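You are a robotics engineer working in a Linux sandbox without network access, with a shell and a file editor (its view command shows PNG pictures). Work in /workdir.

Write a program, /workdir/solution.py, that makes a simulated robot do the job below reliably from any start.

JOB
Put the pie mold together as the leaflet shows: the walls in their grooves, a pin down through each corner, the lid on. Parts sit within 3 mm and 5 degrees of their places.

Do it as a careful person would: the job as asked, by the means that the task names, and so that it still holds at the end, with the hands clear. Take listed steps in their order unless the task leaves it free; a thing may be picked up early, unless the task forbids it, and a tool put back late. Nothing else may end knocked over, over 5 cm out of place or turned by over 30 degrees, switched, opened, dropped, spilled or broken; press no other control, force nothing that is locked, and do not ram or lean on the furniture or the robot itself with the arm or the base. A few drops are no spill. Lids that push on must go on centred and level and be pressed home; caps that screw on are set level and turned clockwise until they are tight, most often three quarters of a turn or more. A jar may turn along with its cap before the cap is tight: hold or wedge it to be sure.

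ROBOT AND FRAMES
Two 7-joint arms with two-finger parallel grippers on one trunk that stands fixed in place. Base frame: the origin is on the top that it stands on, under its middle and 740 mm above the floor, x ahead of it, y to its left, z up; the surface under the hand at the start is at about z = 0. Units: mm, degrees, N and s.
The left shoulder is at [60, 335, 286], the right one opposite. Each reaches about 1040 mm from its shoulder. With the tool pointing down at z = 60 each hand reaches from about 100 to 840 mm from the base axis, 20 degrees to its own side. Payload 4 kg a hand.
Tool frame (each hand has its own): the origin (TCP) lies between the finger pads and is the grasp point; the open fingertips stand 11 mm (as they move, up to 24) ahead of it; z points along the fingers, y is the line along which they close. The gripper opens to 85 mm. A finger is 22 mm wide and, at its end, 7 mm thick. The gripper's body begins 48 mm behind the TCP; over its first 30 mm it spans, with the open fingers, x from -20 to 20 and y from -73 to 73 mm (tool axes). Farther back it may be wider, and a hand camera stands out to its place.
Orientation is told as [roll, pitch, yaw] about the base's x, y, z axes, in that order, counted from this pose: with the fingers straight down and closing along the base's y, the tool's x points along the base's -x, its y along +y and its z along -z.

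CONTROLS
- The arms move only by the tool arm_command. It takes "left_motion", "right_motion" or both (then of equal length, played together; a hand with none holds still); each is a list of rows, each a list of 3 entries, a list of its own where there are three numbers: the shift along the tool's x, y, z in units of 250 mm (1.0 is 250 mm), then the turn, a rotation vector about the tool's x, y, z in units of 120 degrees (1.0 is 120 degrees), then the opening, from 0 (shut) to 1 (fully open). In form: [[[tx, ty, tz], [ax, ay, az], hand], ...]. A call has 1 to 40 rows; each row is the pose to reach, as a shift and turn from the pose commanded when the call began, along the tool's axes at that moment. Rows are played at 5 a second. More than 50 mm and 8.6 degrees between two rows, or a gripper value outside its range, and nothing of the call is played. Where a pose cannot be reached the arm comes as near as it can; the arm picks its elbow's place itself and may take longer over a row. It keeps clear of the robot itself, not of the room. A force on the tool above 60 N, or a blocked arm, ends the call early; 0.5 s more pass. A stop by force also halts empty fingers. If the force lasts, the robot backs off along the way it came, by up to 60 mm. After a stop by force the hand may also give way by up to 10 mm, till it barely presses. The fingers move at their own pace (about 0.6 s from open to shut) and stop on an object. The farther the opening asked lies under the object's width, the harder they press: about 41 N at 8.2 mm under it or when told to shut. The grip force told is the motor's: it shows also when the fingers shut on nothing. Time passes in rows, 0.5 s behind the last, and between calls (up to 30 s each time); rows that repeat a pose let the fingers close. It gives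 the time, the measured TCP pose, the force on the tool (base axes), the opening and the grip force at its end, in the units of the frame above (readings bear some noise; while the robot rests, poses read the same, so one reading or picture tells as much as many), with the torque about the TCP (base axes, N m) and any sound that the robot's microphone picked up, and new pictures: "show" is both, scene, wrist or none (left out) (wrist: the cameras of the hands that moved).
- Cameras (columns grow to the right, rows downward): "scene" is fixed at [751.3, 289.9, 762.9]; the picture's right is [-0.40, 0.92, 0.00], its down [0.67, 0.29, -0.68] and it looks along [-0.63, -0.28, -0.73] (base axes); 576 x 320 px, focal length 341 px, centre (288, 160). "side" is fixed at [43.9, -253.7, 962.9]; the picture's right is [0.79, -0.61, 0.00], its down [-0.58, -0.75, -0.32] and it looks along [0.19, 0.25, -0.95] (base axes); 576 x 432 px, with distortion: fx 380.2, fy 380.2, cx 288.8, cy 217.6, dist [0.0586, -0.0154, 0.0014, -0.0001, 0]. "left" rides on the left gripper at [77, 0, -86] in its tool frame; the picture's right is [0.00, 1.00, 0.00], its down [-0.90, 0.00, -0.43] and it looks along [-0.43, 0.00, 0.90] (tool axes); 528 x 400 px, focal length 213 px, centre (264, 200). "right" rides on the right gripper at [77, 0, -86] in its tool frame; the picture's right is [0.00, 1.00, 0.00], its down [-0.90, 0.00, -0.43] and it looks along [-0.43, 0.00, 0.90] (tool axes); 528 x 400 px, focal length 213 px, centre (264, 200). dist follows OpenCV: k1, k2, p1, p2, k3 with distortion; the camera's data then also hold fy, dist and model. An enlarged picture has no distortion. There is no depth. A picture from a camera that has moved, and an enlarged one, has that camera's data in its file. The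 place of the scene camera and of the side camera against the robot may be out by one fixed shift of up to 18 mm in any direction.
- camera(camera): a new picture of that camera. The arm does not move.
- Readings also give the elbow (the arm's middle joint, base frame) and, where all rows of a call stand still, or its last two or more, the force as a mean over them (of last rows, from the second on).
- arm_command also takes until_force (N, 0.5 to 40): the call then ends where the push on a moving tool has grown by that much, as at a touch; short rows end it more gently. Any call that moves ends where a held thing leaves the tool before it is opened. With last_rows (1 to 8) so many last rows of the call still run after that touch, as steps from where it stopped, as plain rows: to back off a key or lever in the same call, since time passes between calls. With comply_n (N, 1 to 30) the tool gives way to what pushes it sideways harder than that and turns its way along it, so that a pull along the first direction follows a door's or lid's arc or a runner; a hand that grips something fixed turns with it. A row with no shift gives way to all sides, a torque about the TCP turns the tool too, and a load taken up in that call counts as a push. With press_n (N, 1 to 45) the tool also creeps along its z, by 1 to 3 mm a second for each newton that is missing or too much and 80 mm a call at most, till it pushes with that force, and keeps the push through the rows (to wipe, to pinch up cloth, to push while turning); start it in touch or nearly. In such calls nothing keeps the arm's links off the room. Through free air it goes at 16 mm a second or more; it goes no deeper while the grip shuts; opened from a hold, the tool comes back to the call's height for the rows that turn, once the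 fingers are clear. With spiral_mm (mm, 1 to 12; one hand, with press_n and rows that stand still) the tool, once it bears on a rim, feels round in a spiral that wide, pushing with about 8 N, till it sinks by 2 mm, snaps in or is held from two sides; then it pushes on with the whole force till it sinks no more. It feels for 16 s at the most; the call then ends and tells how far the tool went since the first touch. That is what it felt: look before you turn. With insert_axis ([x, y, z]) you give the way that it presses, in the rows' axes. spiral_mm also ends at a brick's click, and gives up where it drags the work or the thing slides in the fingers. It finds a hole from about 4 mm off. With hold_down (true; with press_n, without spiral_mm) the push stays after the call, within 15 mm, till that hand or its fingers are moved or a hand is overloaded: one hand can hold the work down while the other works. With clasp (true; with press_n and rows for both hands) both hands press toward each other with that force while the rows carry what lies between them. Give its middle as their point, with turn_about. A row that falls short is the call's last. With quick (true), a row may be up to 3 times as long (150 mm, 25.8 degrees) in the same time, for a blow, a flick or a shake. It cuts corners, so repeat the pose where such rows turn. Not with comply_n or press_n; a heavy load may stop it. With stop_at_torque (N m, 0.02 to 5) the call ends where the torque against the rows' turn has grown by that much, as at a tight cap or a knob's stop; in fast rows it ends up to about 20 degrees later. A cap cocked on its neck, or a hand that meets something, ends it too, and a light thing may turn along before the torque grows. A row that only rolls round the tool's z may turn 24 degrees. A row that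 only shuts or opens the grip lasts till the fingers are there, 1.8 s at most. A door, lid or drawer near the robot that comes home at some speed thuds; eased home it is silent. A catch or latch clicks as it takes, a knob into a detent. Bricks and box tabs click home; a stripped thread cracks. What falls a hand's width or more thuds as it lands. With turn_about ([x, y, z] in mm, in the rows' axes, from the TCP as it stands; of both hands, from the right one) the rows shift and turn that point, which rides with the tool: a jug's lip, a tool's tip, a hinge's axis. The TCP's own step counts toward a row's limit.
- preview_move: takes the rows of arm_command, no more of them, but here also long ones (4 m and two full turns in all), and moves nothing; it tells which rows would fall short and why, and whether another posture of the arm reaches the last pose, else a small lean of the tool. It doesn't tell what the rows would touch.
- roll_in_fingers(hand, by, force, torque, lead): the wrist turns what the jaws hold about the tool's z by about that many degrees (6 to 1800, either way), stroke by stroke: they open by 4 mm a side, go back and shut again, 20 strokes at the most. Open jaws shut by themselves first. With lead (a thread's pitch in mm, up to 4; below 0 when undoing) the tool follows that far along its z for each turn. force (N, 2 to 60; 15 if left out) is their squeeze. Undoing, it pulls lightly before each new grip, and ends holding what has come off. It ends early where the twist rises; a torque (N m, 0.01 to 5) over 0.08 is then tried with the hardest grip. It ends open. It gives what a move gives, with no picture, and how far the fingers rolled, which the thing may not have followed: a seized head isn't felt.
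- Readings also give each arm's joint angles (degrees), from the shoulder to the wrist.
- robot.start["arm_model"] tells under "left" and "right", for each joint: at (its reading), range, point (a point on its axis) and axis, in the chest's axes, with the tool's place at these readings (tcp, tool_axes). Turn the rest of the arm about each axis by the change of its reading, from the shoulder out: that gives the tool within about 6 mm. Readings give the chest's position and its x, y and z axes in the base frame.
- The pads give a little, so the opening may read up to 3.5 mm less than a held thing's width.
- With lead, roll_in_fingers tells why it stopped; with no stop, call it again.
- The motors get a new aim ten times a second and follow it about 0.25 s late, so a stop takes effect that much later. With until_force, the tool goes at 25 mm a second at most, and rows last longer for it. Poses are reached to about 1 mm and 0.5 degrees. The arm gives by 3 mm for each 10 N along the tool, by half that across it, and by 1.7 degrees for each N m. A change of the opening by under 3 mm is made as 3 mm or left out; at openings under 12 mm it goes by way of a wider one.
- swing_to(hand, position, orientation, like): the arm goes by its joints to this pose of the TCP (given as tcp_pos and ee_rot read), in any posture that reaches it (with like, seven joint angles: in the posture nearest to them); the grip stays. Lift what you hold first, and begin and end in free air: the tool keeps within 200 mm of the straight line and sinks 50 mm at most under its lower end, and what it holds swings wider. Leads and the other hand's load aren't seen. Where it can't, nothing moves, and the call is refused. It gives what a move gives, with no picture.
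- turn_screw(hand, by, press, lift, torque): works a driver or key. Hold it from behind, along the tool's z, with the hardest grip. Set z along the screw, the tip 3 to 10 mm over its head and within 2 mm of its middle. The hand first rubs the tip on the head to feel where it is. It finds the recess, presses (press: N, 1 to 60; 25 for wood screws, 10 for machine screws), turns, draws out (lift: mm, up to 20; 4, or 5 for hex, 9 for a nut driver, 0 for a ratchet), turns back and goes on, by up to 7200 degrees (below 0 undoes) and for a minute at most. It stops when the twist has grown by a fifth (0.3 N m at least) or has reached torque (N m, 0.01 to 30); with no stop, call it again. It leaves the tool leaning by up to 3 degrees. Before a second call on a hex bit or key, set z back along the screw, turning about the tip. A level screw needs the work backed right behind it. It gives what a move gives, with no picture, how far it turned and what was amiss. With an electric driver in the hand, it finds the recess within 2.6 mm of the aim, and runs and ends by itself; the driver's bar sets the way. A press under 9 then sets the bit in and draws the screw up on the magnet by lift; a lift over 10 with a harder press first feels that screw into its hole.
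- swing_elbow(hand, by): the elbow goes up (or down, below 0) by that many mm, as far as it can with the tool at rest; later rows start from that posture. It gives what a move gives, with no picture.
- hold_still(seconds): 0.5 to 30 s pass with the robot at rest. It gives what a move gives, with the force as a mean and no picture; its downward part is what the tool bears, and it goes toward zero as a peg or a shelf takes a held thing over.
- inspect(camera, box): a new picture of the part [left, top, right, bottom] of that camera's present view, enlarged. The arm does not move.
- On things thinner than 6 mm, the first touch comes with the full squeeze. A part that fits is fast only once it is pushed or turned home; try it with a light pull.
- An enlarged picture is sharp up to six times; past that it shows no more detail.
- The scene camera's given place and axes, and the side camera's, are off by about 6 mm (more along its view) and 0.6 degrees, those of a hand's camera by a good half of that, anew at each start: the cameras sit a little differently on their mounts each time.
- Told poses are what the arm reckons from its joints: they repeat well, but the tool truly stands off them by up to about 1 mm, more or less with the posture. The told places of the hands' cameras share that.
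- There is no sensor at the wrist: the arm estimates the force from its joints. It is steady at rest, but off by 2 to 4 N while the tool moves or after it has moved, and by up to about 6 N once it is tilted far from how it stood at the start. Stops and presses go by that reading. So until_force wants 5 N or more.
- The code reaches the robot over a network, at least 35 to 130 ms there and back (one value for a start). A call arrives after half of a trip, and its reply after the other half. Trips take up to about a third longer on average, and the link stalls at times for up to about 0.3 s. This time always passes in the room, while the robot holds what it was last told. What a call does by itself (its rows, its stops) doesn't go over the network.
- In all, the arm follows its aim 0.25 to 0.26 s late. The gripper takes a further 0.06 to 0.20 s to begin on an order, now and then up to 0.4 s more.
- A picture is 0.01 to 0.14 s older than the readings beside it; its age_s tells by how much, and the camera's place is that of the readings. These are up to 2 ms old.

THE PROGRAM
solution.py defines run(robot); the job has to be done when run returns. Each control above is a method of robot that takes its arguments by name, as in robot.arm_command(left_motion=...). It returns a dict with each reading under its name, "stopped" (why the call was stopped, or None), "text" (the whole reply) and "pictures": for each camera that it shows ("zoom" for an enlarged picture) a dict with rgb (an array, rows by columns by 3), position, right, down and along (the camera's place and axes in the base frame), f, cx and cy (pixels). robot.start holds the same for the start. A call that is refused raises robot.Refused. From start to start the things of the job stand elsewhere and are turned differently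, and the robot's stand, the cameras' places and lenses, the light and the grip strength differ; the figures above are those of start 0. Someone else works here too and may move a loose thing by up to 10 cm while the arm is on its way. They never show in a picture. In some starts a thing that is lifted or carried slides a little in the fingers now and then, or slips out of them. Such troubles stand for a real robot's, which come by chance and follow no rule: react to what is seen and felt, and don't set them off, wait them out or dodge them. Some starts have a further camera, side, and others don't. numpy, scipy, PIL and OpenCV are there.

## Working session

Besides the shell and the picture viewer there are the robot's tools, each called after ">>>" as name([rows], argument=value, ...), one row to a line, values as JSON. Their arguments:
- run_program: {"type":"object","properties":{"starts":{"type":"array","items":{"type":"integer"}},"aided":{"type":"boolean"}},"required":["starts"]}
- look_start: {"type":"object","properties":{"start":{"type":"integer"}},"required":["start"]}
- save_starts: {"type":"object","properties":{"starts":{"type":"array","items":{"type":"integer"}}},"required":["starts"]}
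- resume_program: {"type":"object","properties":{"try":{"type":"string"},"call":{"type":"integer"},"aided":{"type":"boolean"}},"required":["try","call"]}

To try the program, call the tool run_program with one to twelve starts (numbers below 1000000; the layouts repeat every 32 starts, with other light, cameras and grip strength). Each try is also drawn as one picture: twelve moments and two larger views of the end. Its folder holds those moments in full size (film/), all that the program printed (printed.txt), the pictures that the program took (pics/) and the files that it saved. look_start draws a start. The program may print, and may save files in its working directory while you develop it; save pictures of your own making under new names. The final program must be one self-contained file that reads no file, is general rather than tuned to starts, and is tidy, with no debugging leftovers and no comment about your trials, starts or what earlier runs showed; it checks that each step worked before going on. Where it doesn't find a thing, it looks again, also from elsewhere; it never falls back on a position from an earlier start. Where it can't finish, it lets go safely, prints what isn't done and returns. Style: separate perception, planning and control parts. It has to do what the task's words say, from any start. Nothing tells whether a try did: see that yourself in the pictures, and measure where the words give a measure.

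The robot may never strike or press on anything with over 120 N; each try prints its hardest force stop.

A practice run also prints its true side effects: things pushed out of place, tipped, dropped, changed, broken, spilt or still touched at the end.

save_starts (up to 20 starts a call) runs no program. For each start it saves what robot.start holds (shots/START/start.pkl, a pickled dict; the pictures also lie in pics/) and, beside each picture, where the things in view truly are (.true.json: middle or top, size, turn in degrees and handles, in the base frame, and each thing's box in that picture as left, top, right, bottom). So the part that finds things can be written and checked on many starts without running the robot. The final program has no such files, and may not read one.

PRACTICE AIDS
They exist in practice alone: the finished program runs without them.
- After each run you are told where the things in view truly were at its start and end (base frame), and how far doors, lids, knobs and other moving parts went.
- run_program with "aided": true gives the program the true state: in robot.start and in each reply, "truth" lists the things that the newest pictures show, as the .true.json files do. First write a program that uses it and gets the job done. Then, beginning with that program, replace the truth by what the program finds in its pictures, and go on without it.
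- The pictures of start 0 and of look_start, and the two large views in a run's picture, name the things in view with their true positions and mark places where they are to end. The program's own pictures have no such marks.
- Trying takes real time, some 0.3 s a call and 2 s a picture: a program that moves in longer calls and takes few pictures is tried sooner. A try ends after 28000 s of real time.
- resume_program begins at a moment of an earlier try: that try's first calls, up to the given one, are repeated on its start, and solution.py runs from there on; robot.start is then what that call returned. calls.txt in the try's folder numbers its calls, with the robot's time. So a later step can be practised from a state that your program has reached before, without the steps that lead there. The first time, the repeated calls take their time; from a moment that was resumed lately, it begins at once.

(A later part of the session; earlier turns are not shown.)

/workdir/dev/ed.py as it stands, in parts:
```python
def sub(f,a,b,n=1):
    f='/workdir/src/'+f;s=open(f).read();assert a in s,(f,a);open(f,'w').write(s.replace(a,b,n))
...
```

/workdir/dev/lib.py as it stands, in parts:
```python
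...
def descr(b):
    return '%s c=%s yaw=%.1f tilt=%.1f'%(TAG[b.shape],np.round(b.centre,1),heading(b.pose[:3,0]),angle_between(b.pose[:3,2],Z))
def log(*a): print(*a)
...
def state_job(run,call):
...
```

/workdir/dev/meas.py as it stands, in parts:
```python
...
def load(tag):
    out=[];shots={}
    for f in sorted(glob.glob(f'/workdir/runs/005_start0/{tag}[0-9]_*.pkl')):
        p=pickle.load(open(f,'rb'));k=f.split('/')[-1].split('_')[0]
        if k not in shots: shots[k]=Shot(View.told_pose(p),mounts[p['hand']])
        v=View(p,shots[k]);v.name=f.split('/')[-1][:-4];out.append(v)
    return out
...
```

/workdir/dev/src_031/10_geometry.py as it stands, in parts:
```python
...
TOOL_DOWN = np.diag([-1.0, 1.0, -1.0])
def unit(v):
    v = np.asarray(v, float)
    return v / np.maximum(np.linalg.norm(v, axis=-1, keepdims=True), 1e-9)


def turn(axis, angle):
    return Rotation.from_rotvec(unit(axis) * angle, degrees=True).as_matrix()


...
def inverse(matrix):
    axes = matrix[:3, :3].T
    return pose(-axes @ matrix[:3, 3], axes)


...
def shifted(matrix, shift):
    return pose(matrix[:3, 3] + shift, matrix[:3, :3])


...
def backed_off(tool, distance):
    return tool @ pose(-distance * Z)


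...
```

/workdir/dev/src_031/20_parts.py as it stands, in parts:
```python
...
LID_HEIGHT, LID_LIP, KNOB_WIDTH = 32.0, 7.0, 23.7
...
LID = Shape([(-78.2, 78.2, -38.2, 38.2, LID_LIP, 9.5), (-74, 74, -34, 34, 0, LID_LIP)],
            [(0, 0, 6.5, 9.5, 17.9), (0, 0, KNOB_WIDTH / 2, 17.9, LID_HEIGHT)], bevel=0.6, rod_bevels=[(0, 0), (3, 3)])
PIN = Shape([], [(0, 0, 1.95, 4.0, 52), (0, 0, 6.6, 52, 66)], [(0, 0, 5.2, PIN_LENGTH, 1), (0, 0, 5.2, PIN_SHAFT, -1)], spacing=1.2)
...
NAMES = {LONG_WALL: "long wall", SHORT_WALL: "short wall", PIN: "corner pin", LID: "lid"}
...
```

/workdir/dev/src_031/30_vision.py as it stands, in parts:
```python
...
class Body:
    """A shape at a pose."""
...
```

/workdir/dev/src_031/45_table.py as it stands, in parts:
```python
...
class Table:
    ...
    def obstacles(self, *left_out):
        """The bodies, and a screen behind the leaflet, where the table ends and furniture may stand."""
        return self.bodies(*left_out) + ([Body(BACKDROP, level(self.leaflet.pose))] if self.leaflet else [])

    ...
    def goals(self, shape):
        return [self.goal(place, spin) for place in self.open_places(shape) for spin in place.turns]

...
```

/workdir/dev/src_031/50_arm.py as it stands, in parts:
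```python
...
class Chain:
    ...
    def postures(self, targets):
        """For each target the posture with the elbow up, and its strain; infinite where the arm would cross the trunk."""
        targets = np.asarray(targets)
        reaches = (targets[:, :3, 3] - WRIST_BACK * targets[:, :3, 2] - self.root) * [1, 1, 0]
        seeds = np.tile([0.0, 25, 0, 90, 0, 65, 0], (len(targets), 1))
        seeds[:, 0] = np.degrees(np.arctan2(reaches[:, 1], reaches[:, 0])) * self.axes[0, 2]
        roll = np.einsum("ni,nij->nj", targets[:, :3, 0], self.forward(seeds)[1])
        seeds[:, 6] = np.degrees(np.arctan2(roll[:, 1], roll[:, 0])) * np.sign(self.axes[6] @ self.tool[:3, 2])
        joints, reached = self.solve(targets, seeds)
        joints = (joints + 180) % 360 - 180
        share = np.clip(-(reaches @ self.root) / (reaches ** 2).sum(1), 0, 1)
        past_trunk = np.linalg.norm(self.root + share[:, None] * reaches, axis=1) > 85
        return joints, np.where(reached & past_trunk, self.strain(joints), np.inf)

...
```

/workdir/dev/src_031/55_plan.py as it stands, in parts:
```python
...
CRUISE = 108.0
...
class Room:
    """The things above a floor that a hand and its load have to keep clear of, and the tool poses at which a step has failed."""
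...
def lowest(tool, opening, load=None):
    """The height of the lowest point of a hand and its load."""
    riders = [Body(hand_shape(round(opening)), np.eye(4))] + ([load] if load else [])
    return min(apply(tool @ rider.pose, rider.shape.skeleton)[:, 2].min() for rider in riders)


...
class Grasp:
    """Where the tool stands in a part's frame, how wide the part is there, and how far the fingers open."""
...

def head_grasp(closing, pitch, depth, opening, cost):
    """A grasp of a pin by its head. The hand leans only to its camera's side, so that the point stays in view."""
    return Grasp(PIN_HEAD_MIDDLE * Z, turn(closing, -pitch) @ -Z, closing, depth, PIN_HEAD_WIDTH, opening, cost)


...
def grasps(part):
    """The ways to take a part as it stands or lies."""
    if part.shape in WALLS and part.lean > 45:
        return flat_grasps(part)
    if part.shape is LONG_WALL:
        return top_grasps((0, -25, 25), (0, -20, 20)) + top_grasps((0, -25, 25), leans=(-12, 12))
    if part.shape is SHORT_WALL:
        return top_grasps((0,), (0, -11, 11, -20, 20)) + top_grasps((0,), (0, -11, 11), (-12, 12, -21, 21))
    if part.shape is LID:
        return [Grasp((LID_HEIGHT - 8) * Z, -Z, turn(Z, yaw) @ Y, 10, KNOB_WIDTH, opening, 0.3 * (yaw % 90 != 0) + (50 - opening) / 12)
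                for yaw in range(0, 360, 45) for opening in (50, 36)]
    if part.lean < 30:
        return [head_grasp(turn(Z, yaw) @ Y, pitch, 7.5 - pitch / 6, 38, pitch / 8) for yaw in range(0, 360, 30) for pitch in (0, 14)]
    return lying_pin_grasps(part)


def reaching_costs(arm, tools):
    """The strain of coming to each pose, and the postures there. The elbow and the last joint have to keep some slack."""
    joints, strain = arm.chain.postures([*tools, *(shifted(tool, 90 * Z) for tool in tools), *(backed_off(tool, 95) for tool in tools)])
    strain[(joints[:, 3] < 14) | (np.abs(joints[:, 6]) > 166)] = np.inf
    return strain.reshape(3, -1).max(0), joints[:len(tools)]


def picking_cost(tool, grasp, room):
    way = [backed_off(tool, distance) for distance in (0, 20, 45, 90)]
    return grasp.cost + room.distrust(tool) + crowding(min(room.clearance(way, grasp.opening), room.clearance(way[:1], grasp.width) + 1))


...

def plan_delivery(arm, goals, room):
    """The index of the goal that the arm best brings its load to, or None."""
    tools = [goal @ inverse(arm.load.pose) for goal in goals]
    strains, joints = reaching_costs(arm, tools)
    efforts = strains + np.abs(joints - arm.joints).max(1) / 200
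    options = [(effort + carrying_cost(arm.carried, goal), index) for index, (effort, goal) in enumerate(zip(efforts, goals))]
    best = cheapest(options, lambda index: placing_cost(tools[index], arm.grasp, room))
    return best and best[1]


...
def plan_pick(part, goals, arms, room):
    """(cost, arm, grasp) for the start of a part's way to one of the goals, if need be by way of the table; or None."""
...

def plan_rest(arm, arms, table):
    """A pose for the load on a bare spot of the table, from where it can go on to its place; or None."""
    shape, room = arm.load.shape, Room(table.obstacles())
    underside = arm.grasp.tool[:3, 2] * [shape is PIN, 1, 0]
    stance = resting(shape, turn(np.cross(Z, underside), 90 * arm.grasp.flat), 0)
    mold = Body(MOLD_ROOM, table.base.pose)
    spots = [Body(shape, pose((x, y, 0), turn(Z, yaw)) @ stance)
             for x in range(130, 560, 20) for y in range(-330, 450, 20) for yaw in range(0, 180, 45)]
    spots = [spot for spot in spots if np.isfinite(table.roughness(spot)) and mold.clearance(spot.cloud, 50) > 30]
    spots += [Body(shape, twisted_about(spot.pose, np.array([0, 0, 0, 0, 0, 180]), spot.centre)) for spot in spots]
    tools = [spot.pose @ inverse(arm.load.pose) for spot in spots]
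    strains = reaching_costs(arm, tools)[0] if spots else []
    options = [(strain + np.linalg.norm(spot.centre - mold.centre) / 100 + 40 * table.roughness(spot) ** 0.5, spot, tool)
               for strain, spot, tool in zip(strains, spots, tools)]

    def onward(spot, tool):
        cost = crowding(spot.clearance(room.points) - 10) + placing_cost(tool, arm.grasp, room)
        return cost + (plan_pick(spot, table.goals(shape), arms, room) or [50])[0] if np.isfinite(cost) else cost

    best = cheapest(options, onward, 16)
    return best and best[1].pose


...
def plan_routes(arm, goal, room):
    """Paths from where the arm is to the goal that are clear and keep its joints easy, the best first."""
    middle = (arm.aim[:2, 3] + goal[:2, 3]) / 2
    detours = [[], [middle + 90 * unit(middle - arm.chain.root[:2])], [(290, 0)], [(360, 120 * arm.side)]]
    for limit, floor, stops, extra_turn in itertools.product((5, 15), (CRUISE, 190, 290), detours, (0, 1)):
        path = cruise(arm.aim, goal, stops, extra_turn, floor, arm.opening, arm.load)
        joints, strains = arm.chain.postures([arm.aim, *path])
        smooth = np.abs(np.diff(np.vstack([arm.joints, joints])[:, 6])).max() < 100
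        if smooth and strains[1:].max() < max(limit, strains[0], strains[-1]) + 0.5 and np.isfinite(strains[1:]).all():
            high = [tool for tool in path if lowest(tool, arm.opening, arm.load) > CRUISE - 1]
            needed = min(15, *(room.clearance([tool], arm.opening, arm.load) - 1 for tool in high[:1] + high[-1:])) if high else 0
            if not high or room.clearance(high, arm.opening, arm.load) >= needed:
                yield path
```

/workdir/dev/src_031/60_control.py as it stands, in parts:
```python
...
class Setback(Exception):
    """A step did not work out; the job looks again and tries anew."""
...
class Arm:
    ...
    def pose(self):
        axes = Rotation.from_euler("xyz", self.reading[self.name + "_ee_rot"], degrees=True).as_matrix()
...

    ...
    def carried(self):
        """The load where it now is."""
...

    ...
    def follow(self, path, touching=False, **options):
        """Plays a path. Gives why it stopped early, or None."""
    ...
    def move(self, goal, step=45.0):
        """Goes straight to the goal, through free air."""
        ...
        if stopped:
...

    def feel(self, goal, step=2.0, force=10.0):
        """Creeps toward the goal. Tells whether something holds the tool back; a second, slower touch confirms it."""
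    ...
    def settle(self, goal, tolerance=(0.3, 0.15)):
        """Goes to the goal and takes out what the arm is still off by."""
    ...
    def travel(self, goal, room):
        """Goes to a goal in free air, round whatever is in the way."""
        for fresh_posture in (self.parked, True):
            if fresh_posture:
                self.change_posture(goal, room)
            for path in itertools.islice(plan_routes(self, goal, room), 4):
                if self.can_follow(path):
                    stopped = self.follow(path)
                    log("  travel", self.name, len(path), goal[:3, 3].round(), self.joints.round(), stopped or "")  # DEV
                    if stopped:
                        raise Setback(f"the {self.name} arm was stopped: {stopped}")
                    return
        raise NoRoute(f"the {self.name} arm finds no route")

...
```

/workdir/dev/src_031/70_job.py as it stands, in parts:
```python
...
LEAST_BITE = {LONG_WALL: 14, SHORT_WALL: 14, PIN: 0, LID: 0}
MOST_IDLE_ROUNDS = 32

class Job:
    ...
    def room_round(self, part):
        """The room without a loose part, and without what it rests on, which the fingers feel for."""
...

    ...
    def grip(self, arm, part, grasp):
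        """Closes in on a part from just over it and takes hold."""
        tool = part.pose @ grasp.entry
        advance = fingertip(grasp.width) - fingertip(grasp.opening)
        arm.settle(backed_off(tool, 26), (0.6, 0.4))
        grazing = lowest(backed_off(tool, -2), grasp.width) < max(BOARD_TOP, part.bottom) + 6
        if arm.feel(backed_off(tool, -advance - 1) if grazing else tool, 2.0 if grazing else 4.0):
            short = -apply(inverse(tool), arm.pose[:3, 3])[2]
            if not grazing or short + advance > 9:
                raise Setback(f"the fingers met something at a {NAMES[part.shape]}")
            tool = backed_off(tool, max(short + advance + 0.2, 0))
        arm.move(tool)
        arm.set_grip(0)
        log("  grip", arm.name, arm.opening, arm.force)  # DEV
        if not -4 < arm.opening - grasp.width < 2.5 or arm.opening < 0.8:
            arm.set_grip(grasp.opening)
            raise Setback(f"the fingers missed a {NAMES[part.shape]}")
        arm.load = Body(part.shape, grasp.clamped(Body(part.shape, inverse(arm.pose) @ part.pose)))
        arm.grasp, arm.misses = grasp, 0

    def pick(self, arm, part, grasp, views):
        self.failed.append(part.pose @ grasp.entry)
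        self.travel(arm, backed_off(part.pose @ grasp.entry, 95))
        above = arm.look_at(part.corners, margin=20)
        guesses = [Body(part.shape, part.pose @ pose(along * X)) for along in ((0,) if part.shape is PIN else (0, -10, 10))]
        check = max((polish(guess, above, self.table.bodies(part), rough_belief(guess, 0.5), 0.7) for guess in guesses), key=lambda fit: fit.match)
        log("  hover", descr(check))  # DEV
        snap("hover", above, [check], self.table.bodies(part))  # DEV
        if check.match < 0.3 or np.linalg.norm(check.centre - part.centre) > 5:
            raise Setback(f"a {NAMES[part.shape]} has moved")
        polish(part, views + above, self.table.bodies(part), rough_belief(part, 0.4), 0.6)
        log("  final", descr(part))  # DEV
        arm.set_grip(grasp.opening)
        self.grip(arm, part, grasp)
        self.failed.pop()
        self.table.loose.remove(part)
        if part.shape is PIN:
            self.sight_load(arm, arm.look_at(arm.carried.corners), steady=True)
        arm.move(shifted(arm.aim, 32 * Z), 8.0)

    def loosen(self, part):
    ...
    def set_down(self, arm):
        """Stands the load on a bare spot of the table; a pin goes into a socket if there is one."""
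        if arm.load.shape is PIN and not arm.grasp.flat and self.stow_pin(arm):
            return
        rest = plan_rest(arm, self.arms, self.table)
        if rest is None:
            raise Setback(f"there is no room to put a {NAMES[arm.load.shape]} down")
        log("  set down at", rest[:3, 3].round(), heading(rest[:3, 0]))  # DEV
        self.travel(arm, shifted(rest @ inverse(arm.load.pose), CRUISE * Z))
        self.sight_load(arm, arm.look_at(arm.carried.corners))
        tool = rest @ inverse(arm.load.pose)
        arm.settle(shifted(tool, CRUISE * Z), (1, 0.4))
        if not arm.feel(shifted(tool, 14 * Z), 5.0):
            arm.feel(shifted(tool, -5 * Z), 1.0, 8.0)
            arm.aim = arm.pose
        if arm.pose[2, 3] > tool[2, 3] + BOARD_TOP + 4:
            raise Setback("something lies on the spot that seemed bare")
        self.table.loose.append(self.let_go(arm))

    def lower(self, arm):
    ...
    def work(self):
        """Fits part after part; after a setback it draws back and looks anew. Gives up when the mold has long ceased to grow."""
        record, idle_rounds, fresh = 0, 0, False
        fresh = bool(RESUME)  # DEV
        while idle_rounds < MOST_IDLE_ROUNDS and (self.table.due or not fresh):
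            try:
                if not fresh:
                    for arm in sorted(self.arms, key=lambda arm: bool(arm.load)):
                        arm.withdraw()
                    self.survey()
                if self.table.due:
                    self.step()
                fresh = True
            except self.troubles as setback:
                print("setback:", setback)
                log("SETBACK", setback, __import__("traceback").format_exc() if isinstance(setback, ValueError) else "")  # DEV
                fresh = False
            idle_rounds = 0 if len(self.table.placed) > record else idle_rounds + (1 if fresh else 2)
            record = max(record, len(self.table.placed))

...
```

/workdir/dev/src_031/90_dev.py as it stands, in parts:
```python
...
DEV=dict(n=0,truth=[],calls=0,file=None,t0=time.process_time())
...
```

```bash
cd /workdir; grep -n "^class Body" -A52 src/*.py | cut -d- -f3-; cat dev/x_drop.py; ls runs/031_start142 | grep state | tr '\n' ' '
```

```text
src/30_vision.py:154:class Body:
    """A shape at a pose."""

    def __init__(self, shape, place):
        self.shape, self.pose, self.match = shape, place, 0.0

    @property
    def centre(self):
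        return apply(self.pose, self.shape.centre)

    def hides(self, points, eye):
        centre, rays = self.centre - eye, points - eye
        share = np.clip(rays @ centre / (rays * rays).sum(1), 0, 1)
        hidden = np.linalg.norm(share[:, None] * rays - centre, axis=1) < self.shape.radius
        if hidden.any():
            back = inverse(self.pose)
            hidden[hidden] = self.shape.hides(apply(back, points[hidden]), apply(back, eye))
        return hidden

    @property
    def cloud(self):
        return apply(self.pose, self.shape.cloud)

    @property
    def corners(self):
        return apply(self.pose, list(itertools.product(*self.shape.bounds.T)))

    @property
    def bottom(self):
        return self.cloud[:, 2].min()

    @property
    def lean(self):
        return angle_between(self.pose[:3, 2], Z)

    def clearance(self, points, enough=30.0):
        """How near the points come to the body (below 0 inside), up to enough."""
        points = apply(inverse(self.pose), points)
        points = points[((points > self.shape.bounds[0] - enough) & (points < self.shape.bounds[1] + enough)).all(1)]
        return min(self.shape.distance(points).min(), enough) if len(points) else enough


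class Belief:
    """Where a body is thought to be, and by how much (mm, degrees) that may be off along a frame's axes."""

    def __init__(self, anchor, spreads, frame=None):
        frame = pose(anchor[:3, 3]) if frame is None else frame
        self.anchor, self.pivot = anchor, frame[:3, 3]
        self.scatter = np.kron(np.eye(2), frame[:3, :3]) * np.asarray(spreads, float)

    def stiffness(self, point):
        """The inverse covariance of twists about the point."""
        root = np.linalg.inv(carry_over(self.pivot, point) @ self.scatter)
DROP_P={LONG_WALL:0.12,SHORT_WALL:0.12,PIN:0.6,LID:0.4}
DROP=dict(rng=None,n=0,left=None,salt=2,most=4,far=0.5)
_grip=Job.grip
def _grip2(self,arm,part,grasp):
    _grip(self,arm,part,grasp)
    if DROP['rng'] is None: DROP['rng']=np.random.default_rng([DROP['salt'],int(abs(self.robot.start['pictures']['left']['rgb'].astype(int).sum()))])
    r=DROP['rng'];DROP['left']=None
    if DROP['n']<DROP['most'] and r.random()<DROP_P[part.shape]:
        DROP['left']=r.uniform(25,150) if r.random()>DROP['far'] else r.uniform(150,400)
Job.grip=_grip2
_follow=Arm.follow
def _follow2(self,path,touching=False,**options):
    if self.load and DROP['left'] is not None and not touching and path:
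        pts=np.array([p[:3,3] for p in [self.aim,*path]]);cum=np.cumsum(np.linalg.norm(np.diff(pts,axis=0),axis=1))
        k=int(np.searchsorted(cum,DROP['left']))
        if k<len(path) and k<36 and gap(self.aim,path[min(k+2,len(path)-1)])[1]<170:
            rows=self.rows((path+[path[-1]]*3)[:k+3])
            for row in rows[k:]: row[2]=min(1.0,(self.grasp.width+12)/85)
            self.reading=self.robot.arm_command(**{self.name+'_motion':rows},show='none')
            self.aim=self.pose;DROP['left']=None;DROP['n']+=1
            log('DROP',TAG[self.load.shape],self.name,self.pose[:3,3])
            print('DROP',TAG[self.load.shape],self.pose[:3,3].round())
            _follow(self,[self.aim]*4,True)
            return 'the held thing left the tool'
        DROP['left']-=cum[-1]
    return _follow(self,path,touching,**options)
Arm.follow=_follow2
state_0061.z state_0083.z state_0128.z state_0153.z state_0219.z state_0239.z state_0286.z state_0306.z state_0376.z state_0397.z state_0465.z state_0489.z state_0525.z state_0546.z state_0579.z state_0602.z state_0637.z state_0659.z state_0691.z state_0777.z state_0797.z state_0874.z state_0882.z state_0907.z state_0929.z state_0954.z state_0973.z state_0999.z state_1020.z state_1042.z state_1054.z state_1195.z state_1217.z state_1240.z state_1263.z state_1275.z state_1382.z state_1501.z state_1622.z state_1744.z state_1864.z state_1906.z state_1919.z state_1943.z state_1990.z state_2092.z state_2133.z state_2248.z state_2263.z state_2283.z state_2294.z state_2315.z 
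```

```bash
cd /workdir; cat > dev/e.py <<'E'
exec(open('/workdir/dev/ed.py').read())
sub('55_plan.py','''        return [Grasp((LID_HEIGHT - 8) * Z, -Z, turn(Z, yaw) @ Y, 10, KNOB_WIDTH, opening, 0.3 * (yaw % 90 != 0) + (50 - opening) / 12)
                for yaw in range(0, 360, 45) for opening in (50, 36)]
''','''        pitches = (0, -15, 15, -30, 30) if part.lean > 10 else (0,)
        return [knob_grasp(*way) for way in itertools.product(range(0, 360, 45), pitches, (50, 36))]
''')
sub('55_plan.py','''def head_grasp(''','''def knob_grasp(yaw, pitch, opening):
    closing, cost = turn(Z, yaw) @ Y, 0.3 * (yaw % 90 != 0) + abs(pitch) / 15 + (50 - opening) / 12
    return Grasp((LID_HEIGHT - 8) * Z, turn(closing, pitch) @ -Z, closing, 10 - abs(pitch) / 8, KNOB_WIDTH, opening, cost)


def head_grasp(''')
sub('55_plan.py','''def plan_delivery(''','''def plan_exit(arm, room):
    """The shift that brings a part just gripped out from under what it would hook on if it were lifted as it lies."""
    def merit(shift):
        way = [0.5 * shift, *(shift + height * Z for height in range(0, 80, 3))]
        clearance = room.clearance([shifted(arm.aim, step) for step in way], arm.opening, arm.load)
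        return min(clearance, 4) - np.linalg.norm(shift[:2]) / 30

    rise = 9 * Z
    if arm.carried.lean < 25 or merit(rise) > 1:
        return rise
    return max([rise, *(rise + length * turn(Z, yaw)[:, 0] for length in (12, 24, 36) for yaw in range(0, 360, 30))], key=merit)


def plan_delivery(''')
sub('70_job.py','''        arm.move(shifted(arm.aim, 32 * Z), 8.0)
''','''        way_out = plan_exit(arm, Room(self.table.obstacles(), floor=part.bottom + 2))
        log("  exit", way_out)  # DEV
        if way_out[:2].any():
            arm.feel(shifted(arm.aim, way_out), 3.0)
        arm.move(shifted(arm.aim, 32 * Z), 8.0)
''')
sub('55_plan.py','''    detours = [[], [middle + 90 * unit(middle - arm.chain.root[:2])], [(290, 0)], [(360, 120 * arm.side)]]
    for limit, floor, stops, extra_turn in itertools.product((5, 15), (CRUISE, 190, 290), detours, (0, 1)):
''','''    detours = [[], [middle + 90 * unit(middle - arm.chain.root[:2])], [(290, 0)], [(360, 120 * arm.side)]]
    rear = min(arm.aim, goal, key=lambda tool: tool[0, 3])
    if rear[0, 3] < 120:
        lane = [(x, 150 * np.sign(rear[1, 3])) for x in (240, 60)]
        detours += [stops[::1 if rear is goal else -1] for stops in (lane, lane[:1])]
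    for (limit, margin), floor, stops, extra_turn in itertools.product(((5, 15), (15, 15), (15, 7)), (CRUISE, 190, 290), detours, (0, 1)):
''')
sub('55_plan.py','needed = min(15, *(room','needed = min(margin, *(room')
sub('50_arm.py','''        past_trunk = np.linalg.norm(self.root + share[:, None] * reaches, axis=1) > 85
''','''        nearest = self.root + share[:, None] * reaches
        past_trunk = (np.linalg.norm(nearest, axis=1) > 85) & ((nearest[:, 0] > 0) | ((self.root + reaches)[:, 1] * self.root[1] > 0))
''')
sub('60_control.py','''                    stopped = self.follow(path)
''','''                    high = max((i + 1 for i, tool in enumerate(path) if lowest(tool, self.opening, self.load) > 90), default=0)
                    stopped = self.follow(path[:high]) or self.follow(path[high:], until_force=25)
''')
sub('60_control.py','"""Goes to a goal in free air, round whatever is in the way."""','"""Goes to a goal in free air, round whatever is in the way; a last stretch down among the things is felt out."""')
sub('70_job.py','''        arm.settle(backed_off(tool, 26), (0.6, 0.4))
''','''        if arm.feel(backed_off(tool, 26), 8.0, 15.0):
            raise Setback(f"the hand met something over a {NAMES[part.shape]}")
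        arm.settle(backed_off(tool, 26), (0.6, 0.4))
''')
sub('55_plan.py','''def plan_rest(arm, arms, table):
    """A pose for the load on a bare spot of the table, from where it can go on to its place; or None."""
    shape, room = arm.load.shape, Room(table.obstacles())
''','''def plan_rest(arm, arms, room, table):
    """A pose for the load on a bare spot of the table, from where it can go on to its place; or None."""
    shape = arm.load.shape
''')
sub('70_job.py','plan_rest(arm, self.arms, self.table)','plan_rest(arm, self.arms, self.room(), self.table)')
sub('70_job.py','''        self.travel(arm, shifted(rest @ inverse(arm.load.pose), CRUISE * Z))
''','''        self.failed.append(rest @ inverse(arm.load.pose))
        self.travel(arm, shifted(self.failed[-1], CRUISE * Z))
''')
sub('70_job.py','''            raise Setback("something lies on the spot that seemed bare")
''','''            raise Setback("something lies on the spot that seemed bare")
        self.failed.pop()
''')
sub('70_job.py','''                fresh = False
            idle''','''                fresh = isinstance(setback, NoRoute)
            idle''')
sub('70_job.py','MOST_IDLE_ROUNDS = 32','MOST_IDLE_ROUNDS = 48')
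E
python dev/e.py; python dev/build.py; python dev/lint.py
cat > dev/t_x.py <<'E'
exec(open('/workdir/dev/lib.py').read())
job,T=state_job('031_start142',874)
t=job.table
part=[p for p in t.loose if p.shape is LID][0]
room=job.room_round(part)
print(descr(part))
for g in grasps(part):
    tool=part.pose@g.entry
    c=picking_cost(tool,g,room)
    if np.isfinite(c): print('%.1f'%c,g.opening,tool[:3,2].round(2),tool[:3,1].round(2),[reaching_costs(a,[tool])[0].round(1) for a in job.arms])
way=plan_pick(part,t.goals(LID),job.arms,room);print(way)
def exit_of(job,part,way):
    _,arm,g=way;arm.aim=part.pose@g.tool;arm.load=Body(part.shape,inverse(g.tool));arm.grasp=g
    arm.reading=dict(arm.reading);arm.reading[arm.name+'_opening']=g.width
    arm.reading[arm.name+'_tcp_pos']=arm.aim[:3,3];arm.reading[arm.name+'_ee_rot']=Rotation.from_matrix(arm.aim[:3,:3]@TOOL_DOWN).as_euler('xyz',degrees=True)
    job.table.loose.remove(part);t0=time.time()
    print('exit',plan_exit(arm,Room(job.table.obstacles(),floor=part.bottom+2)),part.pose[:3,2],time.time()-t0)
if way: exit_of(job,part,way)
for run,call in (('031_start148',724),('031_start141',788)):
    job,T=state_job(run,call);t=job.table
    part=[p for p in t.loose if p.shape is PIN and p.lean>45][0]
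    way=plan_pick(part,t.goals(PIN),job.arms,job.room_round(part));print(descr(part),way[0],way[2].flat)
    exit_of(job,part,way)
E
python dev/t_x.py; python dev/t_r3.py | head -14
```

```text
2523 lines
undefined set()
unused ['run', 'persistent_id', 'persistent_load']
attrs {'__dict__', 'CELL', 'STOREY'}
lid c=[186.6 105.4  65.4] yaw=76.7 tilt=35.2
10.5 50 [ 0.05 -0.36 -0.93] [-0.82 -0.55  0.16] [array([0.4]), array([inf])]
7.4 36 [ 0.05 -0.36 -0.93] [-0.82 -0.55  0.16] [array([0.4]), array([inf])]
9.8 50 [-0.09 -0.15 -0.98] [-0.82 -0.55  0.16] [array([0.2]), array([2.2])]
7.0 36 [-0.09 -0.15 -0.98] [-0.82 -0.55  0.16] [array([0.2]), array([2.2])]
3.7 50 [-0.05 -0.51 -0.86] [-0.2  -0.84  0.51] [array([0.7]), array([inf])]
4.5 36 [-0.05 -0.51 -0.86] [-0.2  -0.84  0.51] [array([0.7]), array([inf])]
3.4 50 [-0.31 -0.44 -0.85] [-0.2  -0.84  0.51] [array([1.]), array([inf])]
4.2 36 [-0.31 -0.44 -0.85] [-0.2  -0.84  0.51] [array([1.]), array([inf])]
10.5 50 [ 0.05 -0.36 -0.93] [ 0.82  0.55 -0.16] [array([0.3]), array([inf])]
7.4 36 [ 0.05 -0.36 -0.93] [ 0.82  0.55 -0.16] [array([0.3]), array([inf])]
9.8 50 [-0.09 -0.15 -0.98] [ 0.82  0.55 -0.16] [array([0.2]), array([3.2])]
7.0 36 [-0.09 -0.15 -0.98] [ 0.82  0.55 -0.16] [array([0.2]), array([3.2])]
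9.8 50 [-0.05 -0.51 -0.86] [ 0.2   0.84 -0.51] [array([0.7]), array([inf])]
11.0 36 [-0.05 -0.51 -0.86] [ 0.2   0.84 -0.51] [array([0.7]), array([inf])]
3.4 50 [-0.31 -0.44 -0.85] [ 0.2   0.84 -0.51] [array([1.]), array([inf])]
4.2 36 [-0.31 -0.44 -0.85] [ 0.2   0.84 -0.51] [array([1.]), array([inf])]
(np.float64(5.892109813473712), <__main__.Arm object at 0x7f22460d4ec0>, <__main__.Grasp object at 0x7f224609dbe0>)
exit [0. 0. 9.] [-0.2   0.54  0.82] 4.030747413635254
pin c=[290.8  16.9  11.6] yaw=-157.4 tilt=98.6 18.71696482137956 False
exit [ 12.   -20.78   9.  ] [ 0.93  0.33 -0.15] 3.6397011280059814
pin c=[184.9 147.1  14. ] yaw=68.9 tilt=88.7 34.20614631196902 True
exit [10.39  6.    9.  ] [0.47 0.88 0.02] 4.769694089889526
pin c=[-29.5 143.7   6.5] yaw=-47.6 tilt=82.5 [ 0.66 -0.74  0.13]
5.2 left True 68.0 z [ 0.39  0.2  -0.9 ] x [-0.64 -0.65 -0.42] [0.8 0.8 0.8] [136.  29.   3. 119.   9.  56.  -3.] 2
6.0 left True 68.0 z [ 0.24  0.04 -0.97] x [-0.71 -0.68 -0.21] [2.8 0.8 1.1] [135.  17.   4. 134.  12.  41.  -4.] 2
7.0 left True 68.0 z [ 0.39  0.2  -0.9 ] x [-0.64 -0.65 -0.42] [0.8 0.8 0.8] [136.  29.   3. 120.   9.  56.  -3.] 2
7.3 left True 68.0 z [ 0.39  0.2  -0.9 ] x [-0.64 -0.65 -0.42] [0.8 0.8 0.8] [136.  30.   3. 118.   9.  57.  -3.] 2
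7.7 left True 68.0 z [ 0.24  0.04 -0.97] x [-0.71 -0.68 -0.21] [2.4 0.8 1. ] [136.  18.   4. 133.  11.  41.  -4.] 2
8.4 left True 68.0 z [ 0.24  0.04 -0.97] x [-0.71 -0.68 -0.21] [3.2 0.9 1.3] [135.  17.   4. 135.  12.  40.  -4.] 2
(np.float64(20.174721899864174), <__main__.Arm object at 0x7f3668c42d50>, <__main__.Grasp object at 0x7f3668958950>)
[('right', True, array([  7.,  -0.,   7.,  38.,  -0., 108.,  24.]), [[-175.0, 175.0], [-126.0, 126.0], [-175.0, 175.0], [2.0, 145.0], [-175.0, 175.0], [-117.0, 117.0], [-175.0, 175.0]]), ('left', False, array([ 30.,  31.,  -4.,  97., -14.,  60., 124.]), [[-175.0, 175.0], [-126.0, 126.0], [-175.0, 175.0], [2.0, 145.0], [-175.0, 175.0], [-117.0, 117.0], [-175.0, 175.0]])]
left [] 108.0 strain inf clr -20.6 end 17.2 16.0
left [] 190 strain inf clr -20.5 end 17.2 15.0
left [] 290 strain inf clr -19.8 end 17.2 14.0
left [(150, 150)] 108.0 strain inf clr 5.9 end 17.2 18.0
left [(150, 150)] 190 strain 0.8 clr 5.7 end 17.2 17.0
```

```bash
cd /workdir; cat dev/build.py; python dev/build.py resume 031_start148 724; grep -c "" solution.py
```

```text
import sys,glob
final=len(sys.argv)>1 and sys.argv[1]=='final'
res=None
if len(sys.argv)>1 and sys.argv[1]=='resume':
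    import base64
    res=base64.b64encode(open('/workdir/runs/%s/state_%04d.z'%(sys.argv[2],int(sys.argv[3])),'rb').read()).decode();del sys.argv[1:4]
files=[f for f in sorted(glob.glob('/workdir/src/*.py')) if not(final and 'dev' in f)]+([] if final else sys.argv[1:])
parts=[open(f).read().strip('\n') for f in files]
text='\n\n\n'.join(parts)+'\n'
if res: text+='RESUME=%r\n'%res
if final: text=''.join(l for l in text.splitlines(True) if not l.rstrip().endswith('# DEV'))
open('/workdir/solution.py','w').write(text)
compile(text,'solution.py','exec');print(len(text.splitlines()),'lines')
2524 lines
2524
```

>>> resume_program(try="031_start148", call=724, aided=true)

```text
start 148: the program ran to its end; ended at 1230 s after 126 calls; force stops 0; side effects: none; picture: runs/032_start148/film.png
truly, at the start (base frame, mm): pie mold base middle [252.0, 100.0, 4.0], turned -87.0 degrees; long mold wall middle [385.0, 249.0, 41.0], turned 89.0 degrees; short mold wall middle [195.0, -283.0, 33.0], turned 177.0 degrees; long mold wall middle [295.0, 369.0, 41.0], turned 0.0 degrees; short mold wall middle [113.0, -166.0, 33.0], turned 97.0 degrees; corner pin middle [226.0, 240.0, 42.0], turned -90.0 degrees; corner pin middle [291.0, 241.0, 42.0], turned -90.0 degrees; corner pin middle [211.0, -79.0, 42.0], turned -90.0 degrees; corner pin middle [276.0, -79.0, 42.0], turned -90.0 degrees; pie mold lid middle [357.0, -155.0, 24.0], turned -90.0 degrees; leaflet middle [528.0, 55.0, 133.0], turned -93.0 degrees; mold parts board middle [295.0, -150.0, 17.0], turned -90.0 degrees; mold parts board middle [295.0, 310.0, 17.0], turned -90.0 degrees; sweet bun middle [857.0, 109.0, 286.0]
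truly, at the end (base frame, mm): pie mold base middle [252.0, 100.0, 4.0], turned -87.0 degrees; long mold wall middle [292.0, 102.0, 37.0], turned 93.0 degrees; short mold wall middle [255.0, 19.0, 37.0], turned 3.0 degrees; long mold wall middle [211.0, 98.0, 37.0], turned -87.0 degrees; short mold wall middle [247.0, 181.0, 37.0], turned -177.0 degrees; corner pin middle [202.0, 182.0, 54.0], turned -86.0 degrees; corner pin middle [291.0, 188.0, 54.0], turned -87.0 degrees; corner pin middle [211.0, 12.0, 54.0], turned -86.0 degrees; corner pin middle [300.0, 17.0, 54.0], turned 139.0 degrees; pie mold lid middle [252.0, 100.0, 79.0], turned -87.0 degrees; leaflet middle [528.0, 55.0, 133.0], turned -93.0 degrees; mold parts board middle [295.0, -150.0, 17.0], turned -90.0 degrees; mold parts board middle [295.0, 310.0, 17.0], turned -90.0 degrees
the pie mold is together
```

```bash
cd /workdir; python dev/build.py resume 031_start142 874
```

```text
2524 lines
```

>>> resume_program(try="031_start142", call=874, aided=true)

```text
start 142: the program ran to its end; ended at 1311 s after 66 calls; force stops 0; side effects: none; picture: runs/033_start142/film.png
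truly, at the start (base frame, mm): pie mold base middle [192.0, 123.0, 4.0], turned -105.0 degrees; long mold wall middle [321.0, 259.0, 41.0], turned 83.0 degrees; short mold wall middle [231.0, -159.0, 41.0], turned -80.0 degrees; long mold wall middle [342.0, 452.0, 33.0], turned -27.0 degrees; short mold wall middle [141.0, -151.0, 41.0], turned 0.0 degrees; corner pin middle [167.0, 297.0, 42.0], turned -97.0 degrees; corner pin middle [231.0, 290.0, 42.0], turned -97.0 degrees; corner pin middle [161.0, -29.0, 42.0], turned -90.0 degrees; corner pin middle [226.0, -29.0, 42.0], turned -90.0 degrees; pie mold lid middle [307.0, -105.0, 24.0], turned -90.0 degrees; leaflet middle [495.0, 121.0, 133.0], turned -97.0 degrees; sweet bun middle [807.0, 159.0, 286.0]; mold parts board middle [245.0, -100.0, 17.0], turned -90.0 degrees; chocolate cookie middle [794.0, 179.0, 119.0], turned -96.0 degrees; sweet bun middle [822.0, 33.0, 284.0]; cherry cookie middle [800.0, 89.0, 119.0], turned -78.0 degrees
truly, at the end (base frame, mm): pie mold base middle [192.0, 123.0, 4.0], turned -105.0 degrees; long mold wall middle [231.0, 112.0, 37.0], turned 75.0 degrees; short mold wall middle [213.0, 201.0, 37.0], turned 165.0 degrees; long mold wall middle [152.0, 134.0, 37.0], turned -105.0 degrees; short mold wall middle [172.0, 45.0, 37.0], turned -14.0 degrees; corner pin middle [171.0, 216.0, 54.0], turned -117.0 degrees; corner pin middle [257.0, 193.0, 54.0], turned -55.0 degrees; corner pin middle [127.0, 52.0, 54.0], turned -66.0 degrees; corner pin middle [214.0, 30.0, 54.0], turned -105.0 degrees; pie mold lid middle [193.0, 123.0, 79.0], turned -104.0 degrees; mold parts board middle [245.0, -100.0, 17.0], turned -90.0 degrees; leaflet middle [495.0, 121.0, 133.0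], turned -97.0 degrees; mold parts board middle [244.0, 358.0, 17.0], turned -97.0 degrees
the pie mold is together
```

```bash
cd /workdir; W=170 dev/L 142 | grep -E "fit|set down|SETBACK|DROP|drag|exit|grip|load|left " | cut -c1-150 | head -40; python dev/build.py resume 031_start144 961
```

```text
876 fit lid 0.66 [186.6 105.4 65.4] yaw=76.7 lean=35.2 <[-0.4 0.4 -0.6] -0 t35> right 5.9
899 grip right 23.9 [0.2 -0.2 2.8]
899 exit [0. 0. 9.]
905 load lid 0.54 [191.7 122.5 128.5] yaw=74.8 lean=0.4 <[-0.3 -0.5 0.5] -0 t0> [0.4 0. -0.4 0.1 0.2 -0.3]
913 load lid 0.53 [191.7 123. 109.] yaw=75.4 lean=0.4 <[-0.3 -0. 0.] 0 t1> [0.6 0. -0.5 0.2 0.1 -0.3]
921 load lid 0.58 [191.7 122.3 94.3] yaw=75.7 lean=0.3 <[-0.3 0.3 0.3] -0 t1> [0.7 0. -0.5 0.2 0. -0.2]
926 left -1.0
2524 lines
```

>>> resume_program(try="031_start144", call=961, aided=true)

```text
start 144: the program ran to its end; ended at 1877 s after 294 calls; force stops 0; side effects: none; picture: runs/034_start144/film.png
truly, at the start (base frame, mm): pie mold base middle [232.0, 76.0, 4.0], turned -92.0 degrees; long mold wall middle [295.0, 304.0, 41.0], turned 0.0 degrees; short mold wall middle [133.0, -225.0, 33.0], turned 117.0 degrees; long mold wall middle [295.0, 369.0, 41.0], turned 0.0 degrees; short mold wall middle [282.0, -289.0, 33.0], turned -91.0 degrees; corner pin middle [226.0, 241.0, 42.0], turned -90.0 degrees; corner pin middle [291.0, 241.0, 42.0], turned -90.0 degrees; corner pin middle [211.0, -79.0, 42.0], turned -90.0 degrees; corner pin middle [276.0, -79.0, 42.0], turned -90.0 degrees; pie mold lid middle [357.0, -155.0, 24.0], turned -90.0 degrees; leaflet middle [547.0, 40.0, 133.0], turned -90.0 degrees; mold parts board middle [295.0, -150.0, 17.0], turned -90.0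 degrees; mold parts board middle [295.0, 310.0, 17.0], turned -90.0 degrees; chip cookie middle [857.0, -50.0, 119.0], turned -83.0 degrees; chocolate cookie middle [844.0, 129.0, 119.0], turned -96.0 degrees; sweet bun middle [872.0, -17.0, 284.0]
truly, at the end (base frame, mm): pie mold base middle [232.0, 76.0, 4.0], turned -92.0 degrees; long mold wall middle [192.0, 77.0, 37.0], turned -91.0 degrees; short mold wall middle [235.0, 156.0, 37.0], turned 178.0 degrees; long mold wall middle [273.0, 74.0, 37.0], turned 88.0 degrees; short mold wall middle [230.0, -5.0, 37.0], turned -2.0 degrees; corner pin middle [190.0, 161.0, 54.0], turned 88.0 degrees; corner pin middle [279.0, 159.0, 54.0], turned -93.0 degrees; corner pin middle [186.0, -7.0, 54.0], turned -153.0 degrees; corner pin middle [275.0, -11.0, 54.0], turned -122.0 degrees; pie mold lid middle [232.0, 76.0, 79.0], turned -91.0 degrees; leaflet middle [547.0, 40.0, 133.0], turned -90.0 degrees; mold parts board middle [295.0, -150.0, 17.0], turned -90.0 degrees; mold parts board middle [295.0, 310.0, 17.0], turned -90.0 degrees
setback: the left arm finds no route
setback: the left arm finds no route
setback: the fingers missed a corner pin
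setback: the left arm finds no route
the pie mold is together
```

```bash
cd /workdir; W=170 dev/L 144 | grep -E "fit|set down|SETBACK|DROP|drag|exit|grip" | cut -c1-150 | head -40; python dev/build.py resume 031_start141 788
```

```text
963 fit pin 0.75 [-28.3 142.7 6.5] yaw=-47.6 lean=82.5 <[1.7 -0.3 -0.5] 0 t90> left 20.3
974 SETBACK the left arm finds no route 
974 fit pin 0.75 [-30.2 143.5 6.7] yaw=117.5 lean=90.8 <[-0.2 0.5 -0.3] 0 t90> left 25.6
987 SETBACK the left arm finds no route 
987 fit pin 0.75 [-29.4 143.9 5.] yaw=-49.7 lean=88.8 <[0.6 0.9 -2.] 0 t90> left 26.7
1013 grip left 19.1 [0.2 -6.4 27.8]
1014 SETBACK the fingers missed a corner pin 
1079 fit pin 0.58 [-35.1 160.9 14.4] yaw=-52.6 lean=86.9 <[6.9 -1.1 7.4] 0 t90> left 19.6
1090 SETBACK the left arm finds no route 
1090 fit pin 0.75 [-42.2 162.8 8.4] yaw=124.9 lean=91.9 <[-0.2 0.8 1.4] 0 t90> left 20.4
1113 grip left 67.9 [-0.1 -0.1 4.2]
1115 exit [0. 0. 9.]
1116 set down at [332. 41. 7.] -32.67517906786861
1128 fit pin 0.57 [350.3 69.9 5.5] yaw=-32.3 lean=89.9 <[-0.7 0.9 -1.5] 0 t90> left 7.8
1149 grip left 13.3 [-1.4 0.3 0.]
1151 exit [0. 0. 9.]
1189 fit lid 0.79 [357. -154.5 24.6] yaw=90.0 lean=0.3 <[-0. 0.5 0.6] -0 t0> left 1.6
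1212 grip left 23.5 [-0.5 -0.4 2.4]
1212 exit [0. 0. 9.]
2524 lines
```

>>> resume_program(try="031_start141", call=788, aided=true)

```text
start 141: the program ran to its end; ended at 1490 s after 222 calls; force stops 0; side effects: none; picture: runs/035_start141/film.png
truly, at the start (base frame, mm): pie mold base middle [209.0, 39.0, 4.0], turned -89.0 degrees; long mold wall middle [245.0, 254.0, 41.0], turned 0.0 degrees; short mold wall middle [63.0, -212.0, 33.0], turned -102.0 degrees; long mold wall middle [272.0, 396.0, 33.0], turned 13.0 degrees; short mold wall middle [228.0, -232.0, 41.0], turned -71.0 degrees; corner pin middle [176.0, 191.0, 42.0], turned -90.0 degrees; corner pin middle [241.0, 191.0, 42.0], turned -90.0 degrees; corner pin middle [161.0, -129.0, 42.0], turned -90.0 degrees; corner pin middle [226.0, -129.0, 42.0], turned -90.0 degrees; pie mold lid middle [307.0, -205.0, 24.0], turned -90.0 degrees; leaflet middle [490.0, 41.0, 133.0], turned -86.0 degrees; sweet bun middle [807.0, 59.0, 286.0]; chocolate cookie middle [794.0, 79.0, 119.0], turned -96.0 degrees; sweet bun middle [822.0, -67.0, 284.0]; cherry cookie middle [800.0, -11.0, 119.0], turned -78.0 degrees; chip cookie middle [807.0, -100.0, 119.0], turned -83.0 degrees
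truly, at the end (base frame, mm): pie mold base middle [209.0, 38.0, 4.0], turned -89.0 degrees; long mold wall middle [251.0, 39.0, 37.0], turned 91.0 degrees; short mold wall middle [208.0, 119.0, 37.0], turned -178.0 degrees; long mold wall middle [169.0, 36.0, 37.0], turned -89.0 degrees; short mold wall middle [211.0, -44.0, 37.0], turned 2.0 degrees; corner pin middle [163.0, 121.0, 54.0], turned 167.0 degrees; corner pin middle [252.0, 124.0, 54.0], turned 92.0 degrees; corner pin middle [166.0, -49.0, 54.0], turned -88.0 degrees; corner pin middle [256.0, -46.0, 54.0], turned -120.0 degrees; pie mold lid middle [209.0, 37.0, 79.0], turned -89.0 degrees; leaflet middle [490.0, 41.0, 133.0], turned -86.0 degrees; mold parts board middle [245.0, 260.0, 17.0], turned -90.0 degrees; mold parts board middle [245.0, -200.0, 17.0], turned -90.0 degrees
the pie mold is together
```

```bash
cd /workdir; W=170 dev/L 141 | grep -E "fit|set down|SETBACK|DROP|drag|exit|grip" | cut -c1-150 | head -40
```

```text
790 fit pin 1.00 [184.9 147.1 14.] yaw=68.9 lean=88.7 <[-0.1 0.1 -1.] 0 t90> right 34.2
813 grip right 3.9 [0.7 -0.1 1.7]
815 exit [10.39 6. 9.]
817 set down at [330. -64. 7.] 179.88970596392778
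829 fit pin 0.83 [161.4 -129.1 42.2] yaw=0.2 lean=1.3 <[0.4 -0.1 0.2] 0 t2> left 7.2
854 grip left 13.7 [0.2 -1.7 -0.7]
856 exit [0. 0. 9.]
893 fit pin 0.57 [329.9 -30.2 6.6] yaw=67.2 lean=89.8 <[-1.1 -0.2 -0.4] 0 t90> left 11.3
912 grip left 13.2 [0.3 1.3 1.9]
914 exit [0. 0. 9.]
950 fit lid 0.73 [305.9 -205.6 25.2] yaw=90.1 lean=0.3 <[-1.1 -0.6 1.2] 0 t0> left 1.7
969 grip left 24.1 [-0.4 0.6 -2.]
969 exit [0. 0. 9.]
```

```bash
cd /workdir; cp -r src dev/src_035; awk '$1>=963 && $1<=1016' runs/034_start144/log.txt | sed -E 's/ +/ /g; s/stopped in row.*got//' | grep -v snap | cut -c1-260
```

```text
 963 1 fit pin 0.75 [-28.3 142.7 6.5] yaw=-47.6 lean=82.5 <[ 1.7 -0.3 -0.5] 0 t90> left 20.3
 965 1 travel left 16 [-101. 127. 140.] [ 89. 15. -46. 132. 17. 39. 92.] 
 970 1 travel left 23 [ 83. 187. 162.] [ 67. 5. -18. 137. 4. 54. 2.] 
 972 2 refresh pin 0.75 [-30.2 143.5 6.7] yaw=117.5 lean=90.8 <[-0.2 0.5 -0.3] 0 t90>
 974 6 SETBACK the left arm finds no route 
 974 7 fit pin 0.75 [-30.2 143.5 6.7] yaw=117.5 lean=90.8 <[-0.2 0.5 -0.3] 0 t90> left 25.6
 978 7 travel left 28 [-103. 129. 140.] [ 89. 15. -47. 132. 18. 39. 91.] 
 983 7 travel left 23 [ 81. 187. 163.] [ 66. 4. -19. 137. 3. 54. 3.] 
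 985 7 refresh pin 0.75 [-29.4 143.9 5. ] yaw=-49.7 lean=88.8 <[ 0.6 0.9 -2. ] 0 t90>
 987 12 SETBACK the left arm finds no route 
 987 12 fit pin 0.75 [-29.4 143.9 5. ] yaw=-49.7 lean=88.8 <[ 0.6 0.9 -2. ] 0 t90> left 26.7
 991 13 travel left 30 [-102. 129. 138.] [ 90. 15. -45. 132. 17. 38. 92.] 
 996 13 travel left 23 [ 82. 187. 161.] [ 68. 4. -17. 137. 3. 54. 2.] 
 998 13 refresh pin 0.75 [-30.3 143.6 7.8] yaw=132.7 lean=91.8 <[-0.3 0.6 0.8] 0 t90>
1002 17 travel left 11 [-45. 126. 114.] [ 102. 20. -21. 130. 12. 44. -175.] 
1004 17 hover pin 0.66 [-29.8 143.5 6.5] yaw=-41.4 lean=89.2 <[ 0.2 0.5 -0.5] 0 t90>
1004 17 final pin 0.67 [-30. 143.5 7.5] yaw=127.2 lean=91.1 <[-0. 0.5 0.5] 0 t90>
1006 17 feel False [-0.2 0.4 0.2] [-1.2 -1. 3.3]
1011 17 feel False [ 0.2 -0.2 -0.5] [ 0.5 -0.9 5.1]
1013 17 grip left 19.1 [ 0.2 -6.4 27.8]
1014 17 SETBACK the fingers missed a corner pin 
```

```bash
cd /workdir; sed -i 's/^DROP_P=.*/DROP_P={LONG_WALL:0.2,SHORT_WALL:0.25,PIN:0.45,LID:0.5}/; s/salt=2,most=4/salt=3,most=4/' dev/x_drop.py; python dev/build.py dev/x_drop.py
```

```text
2552 lines
```

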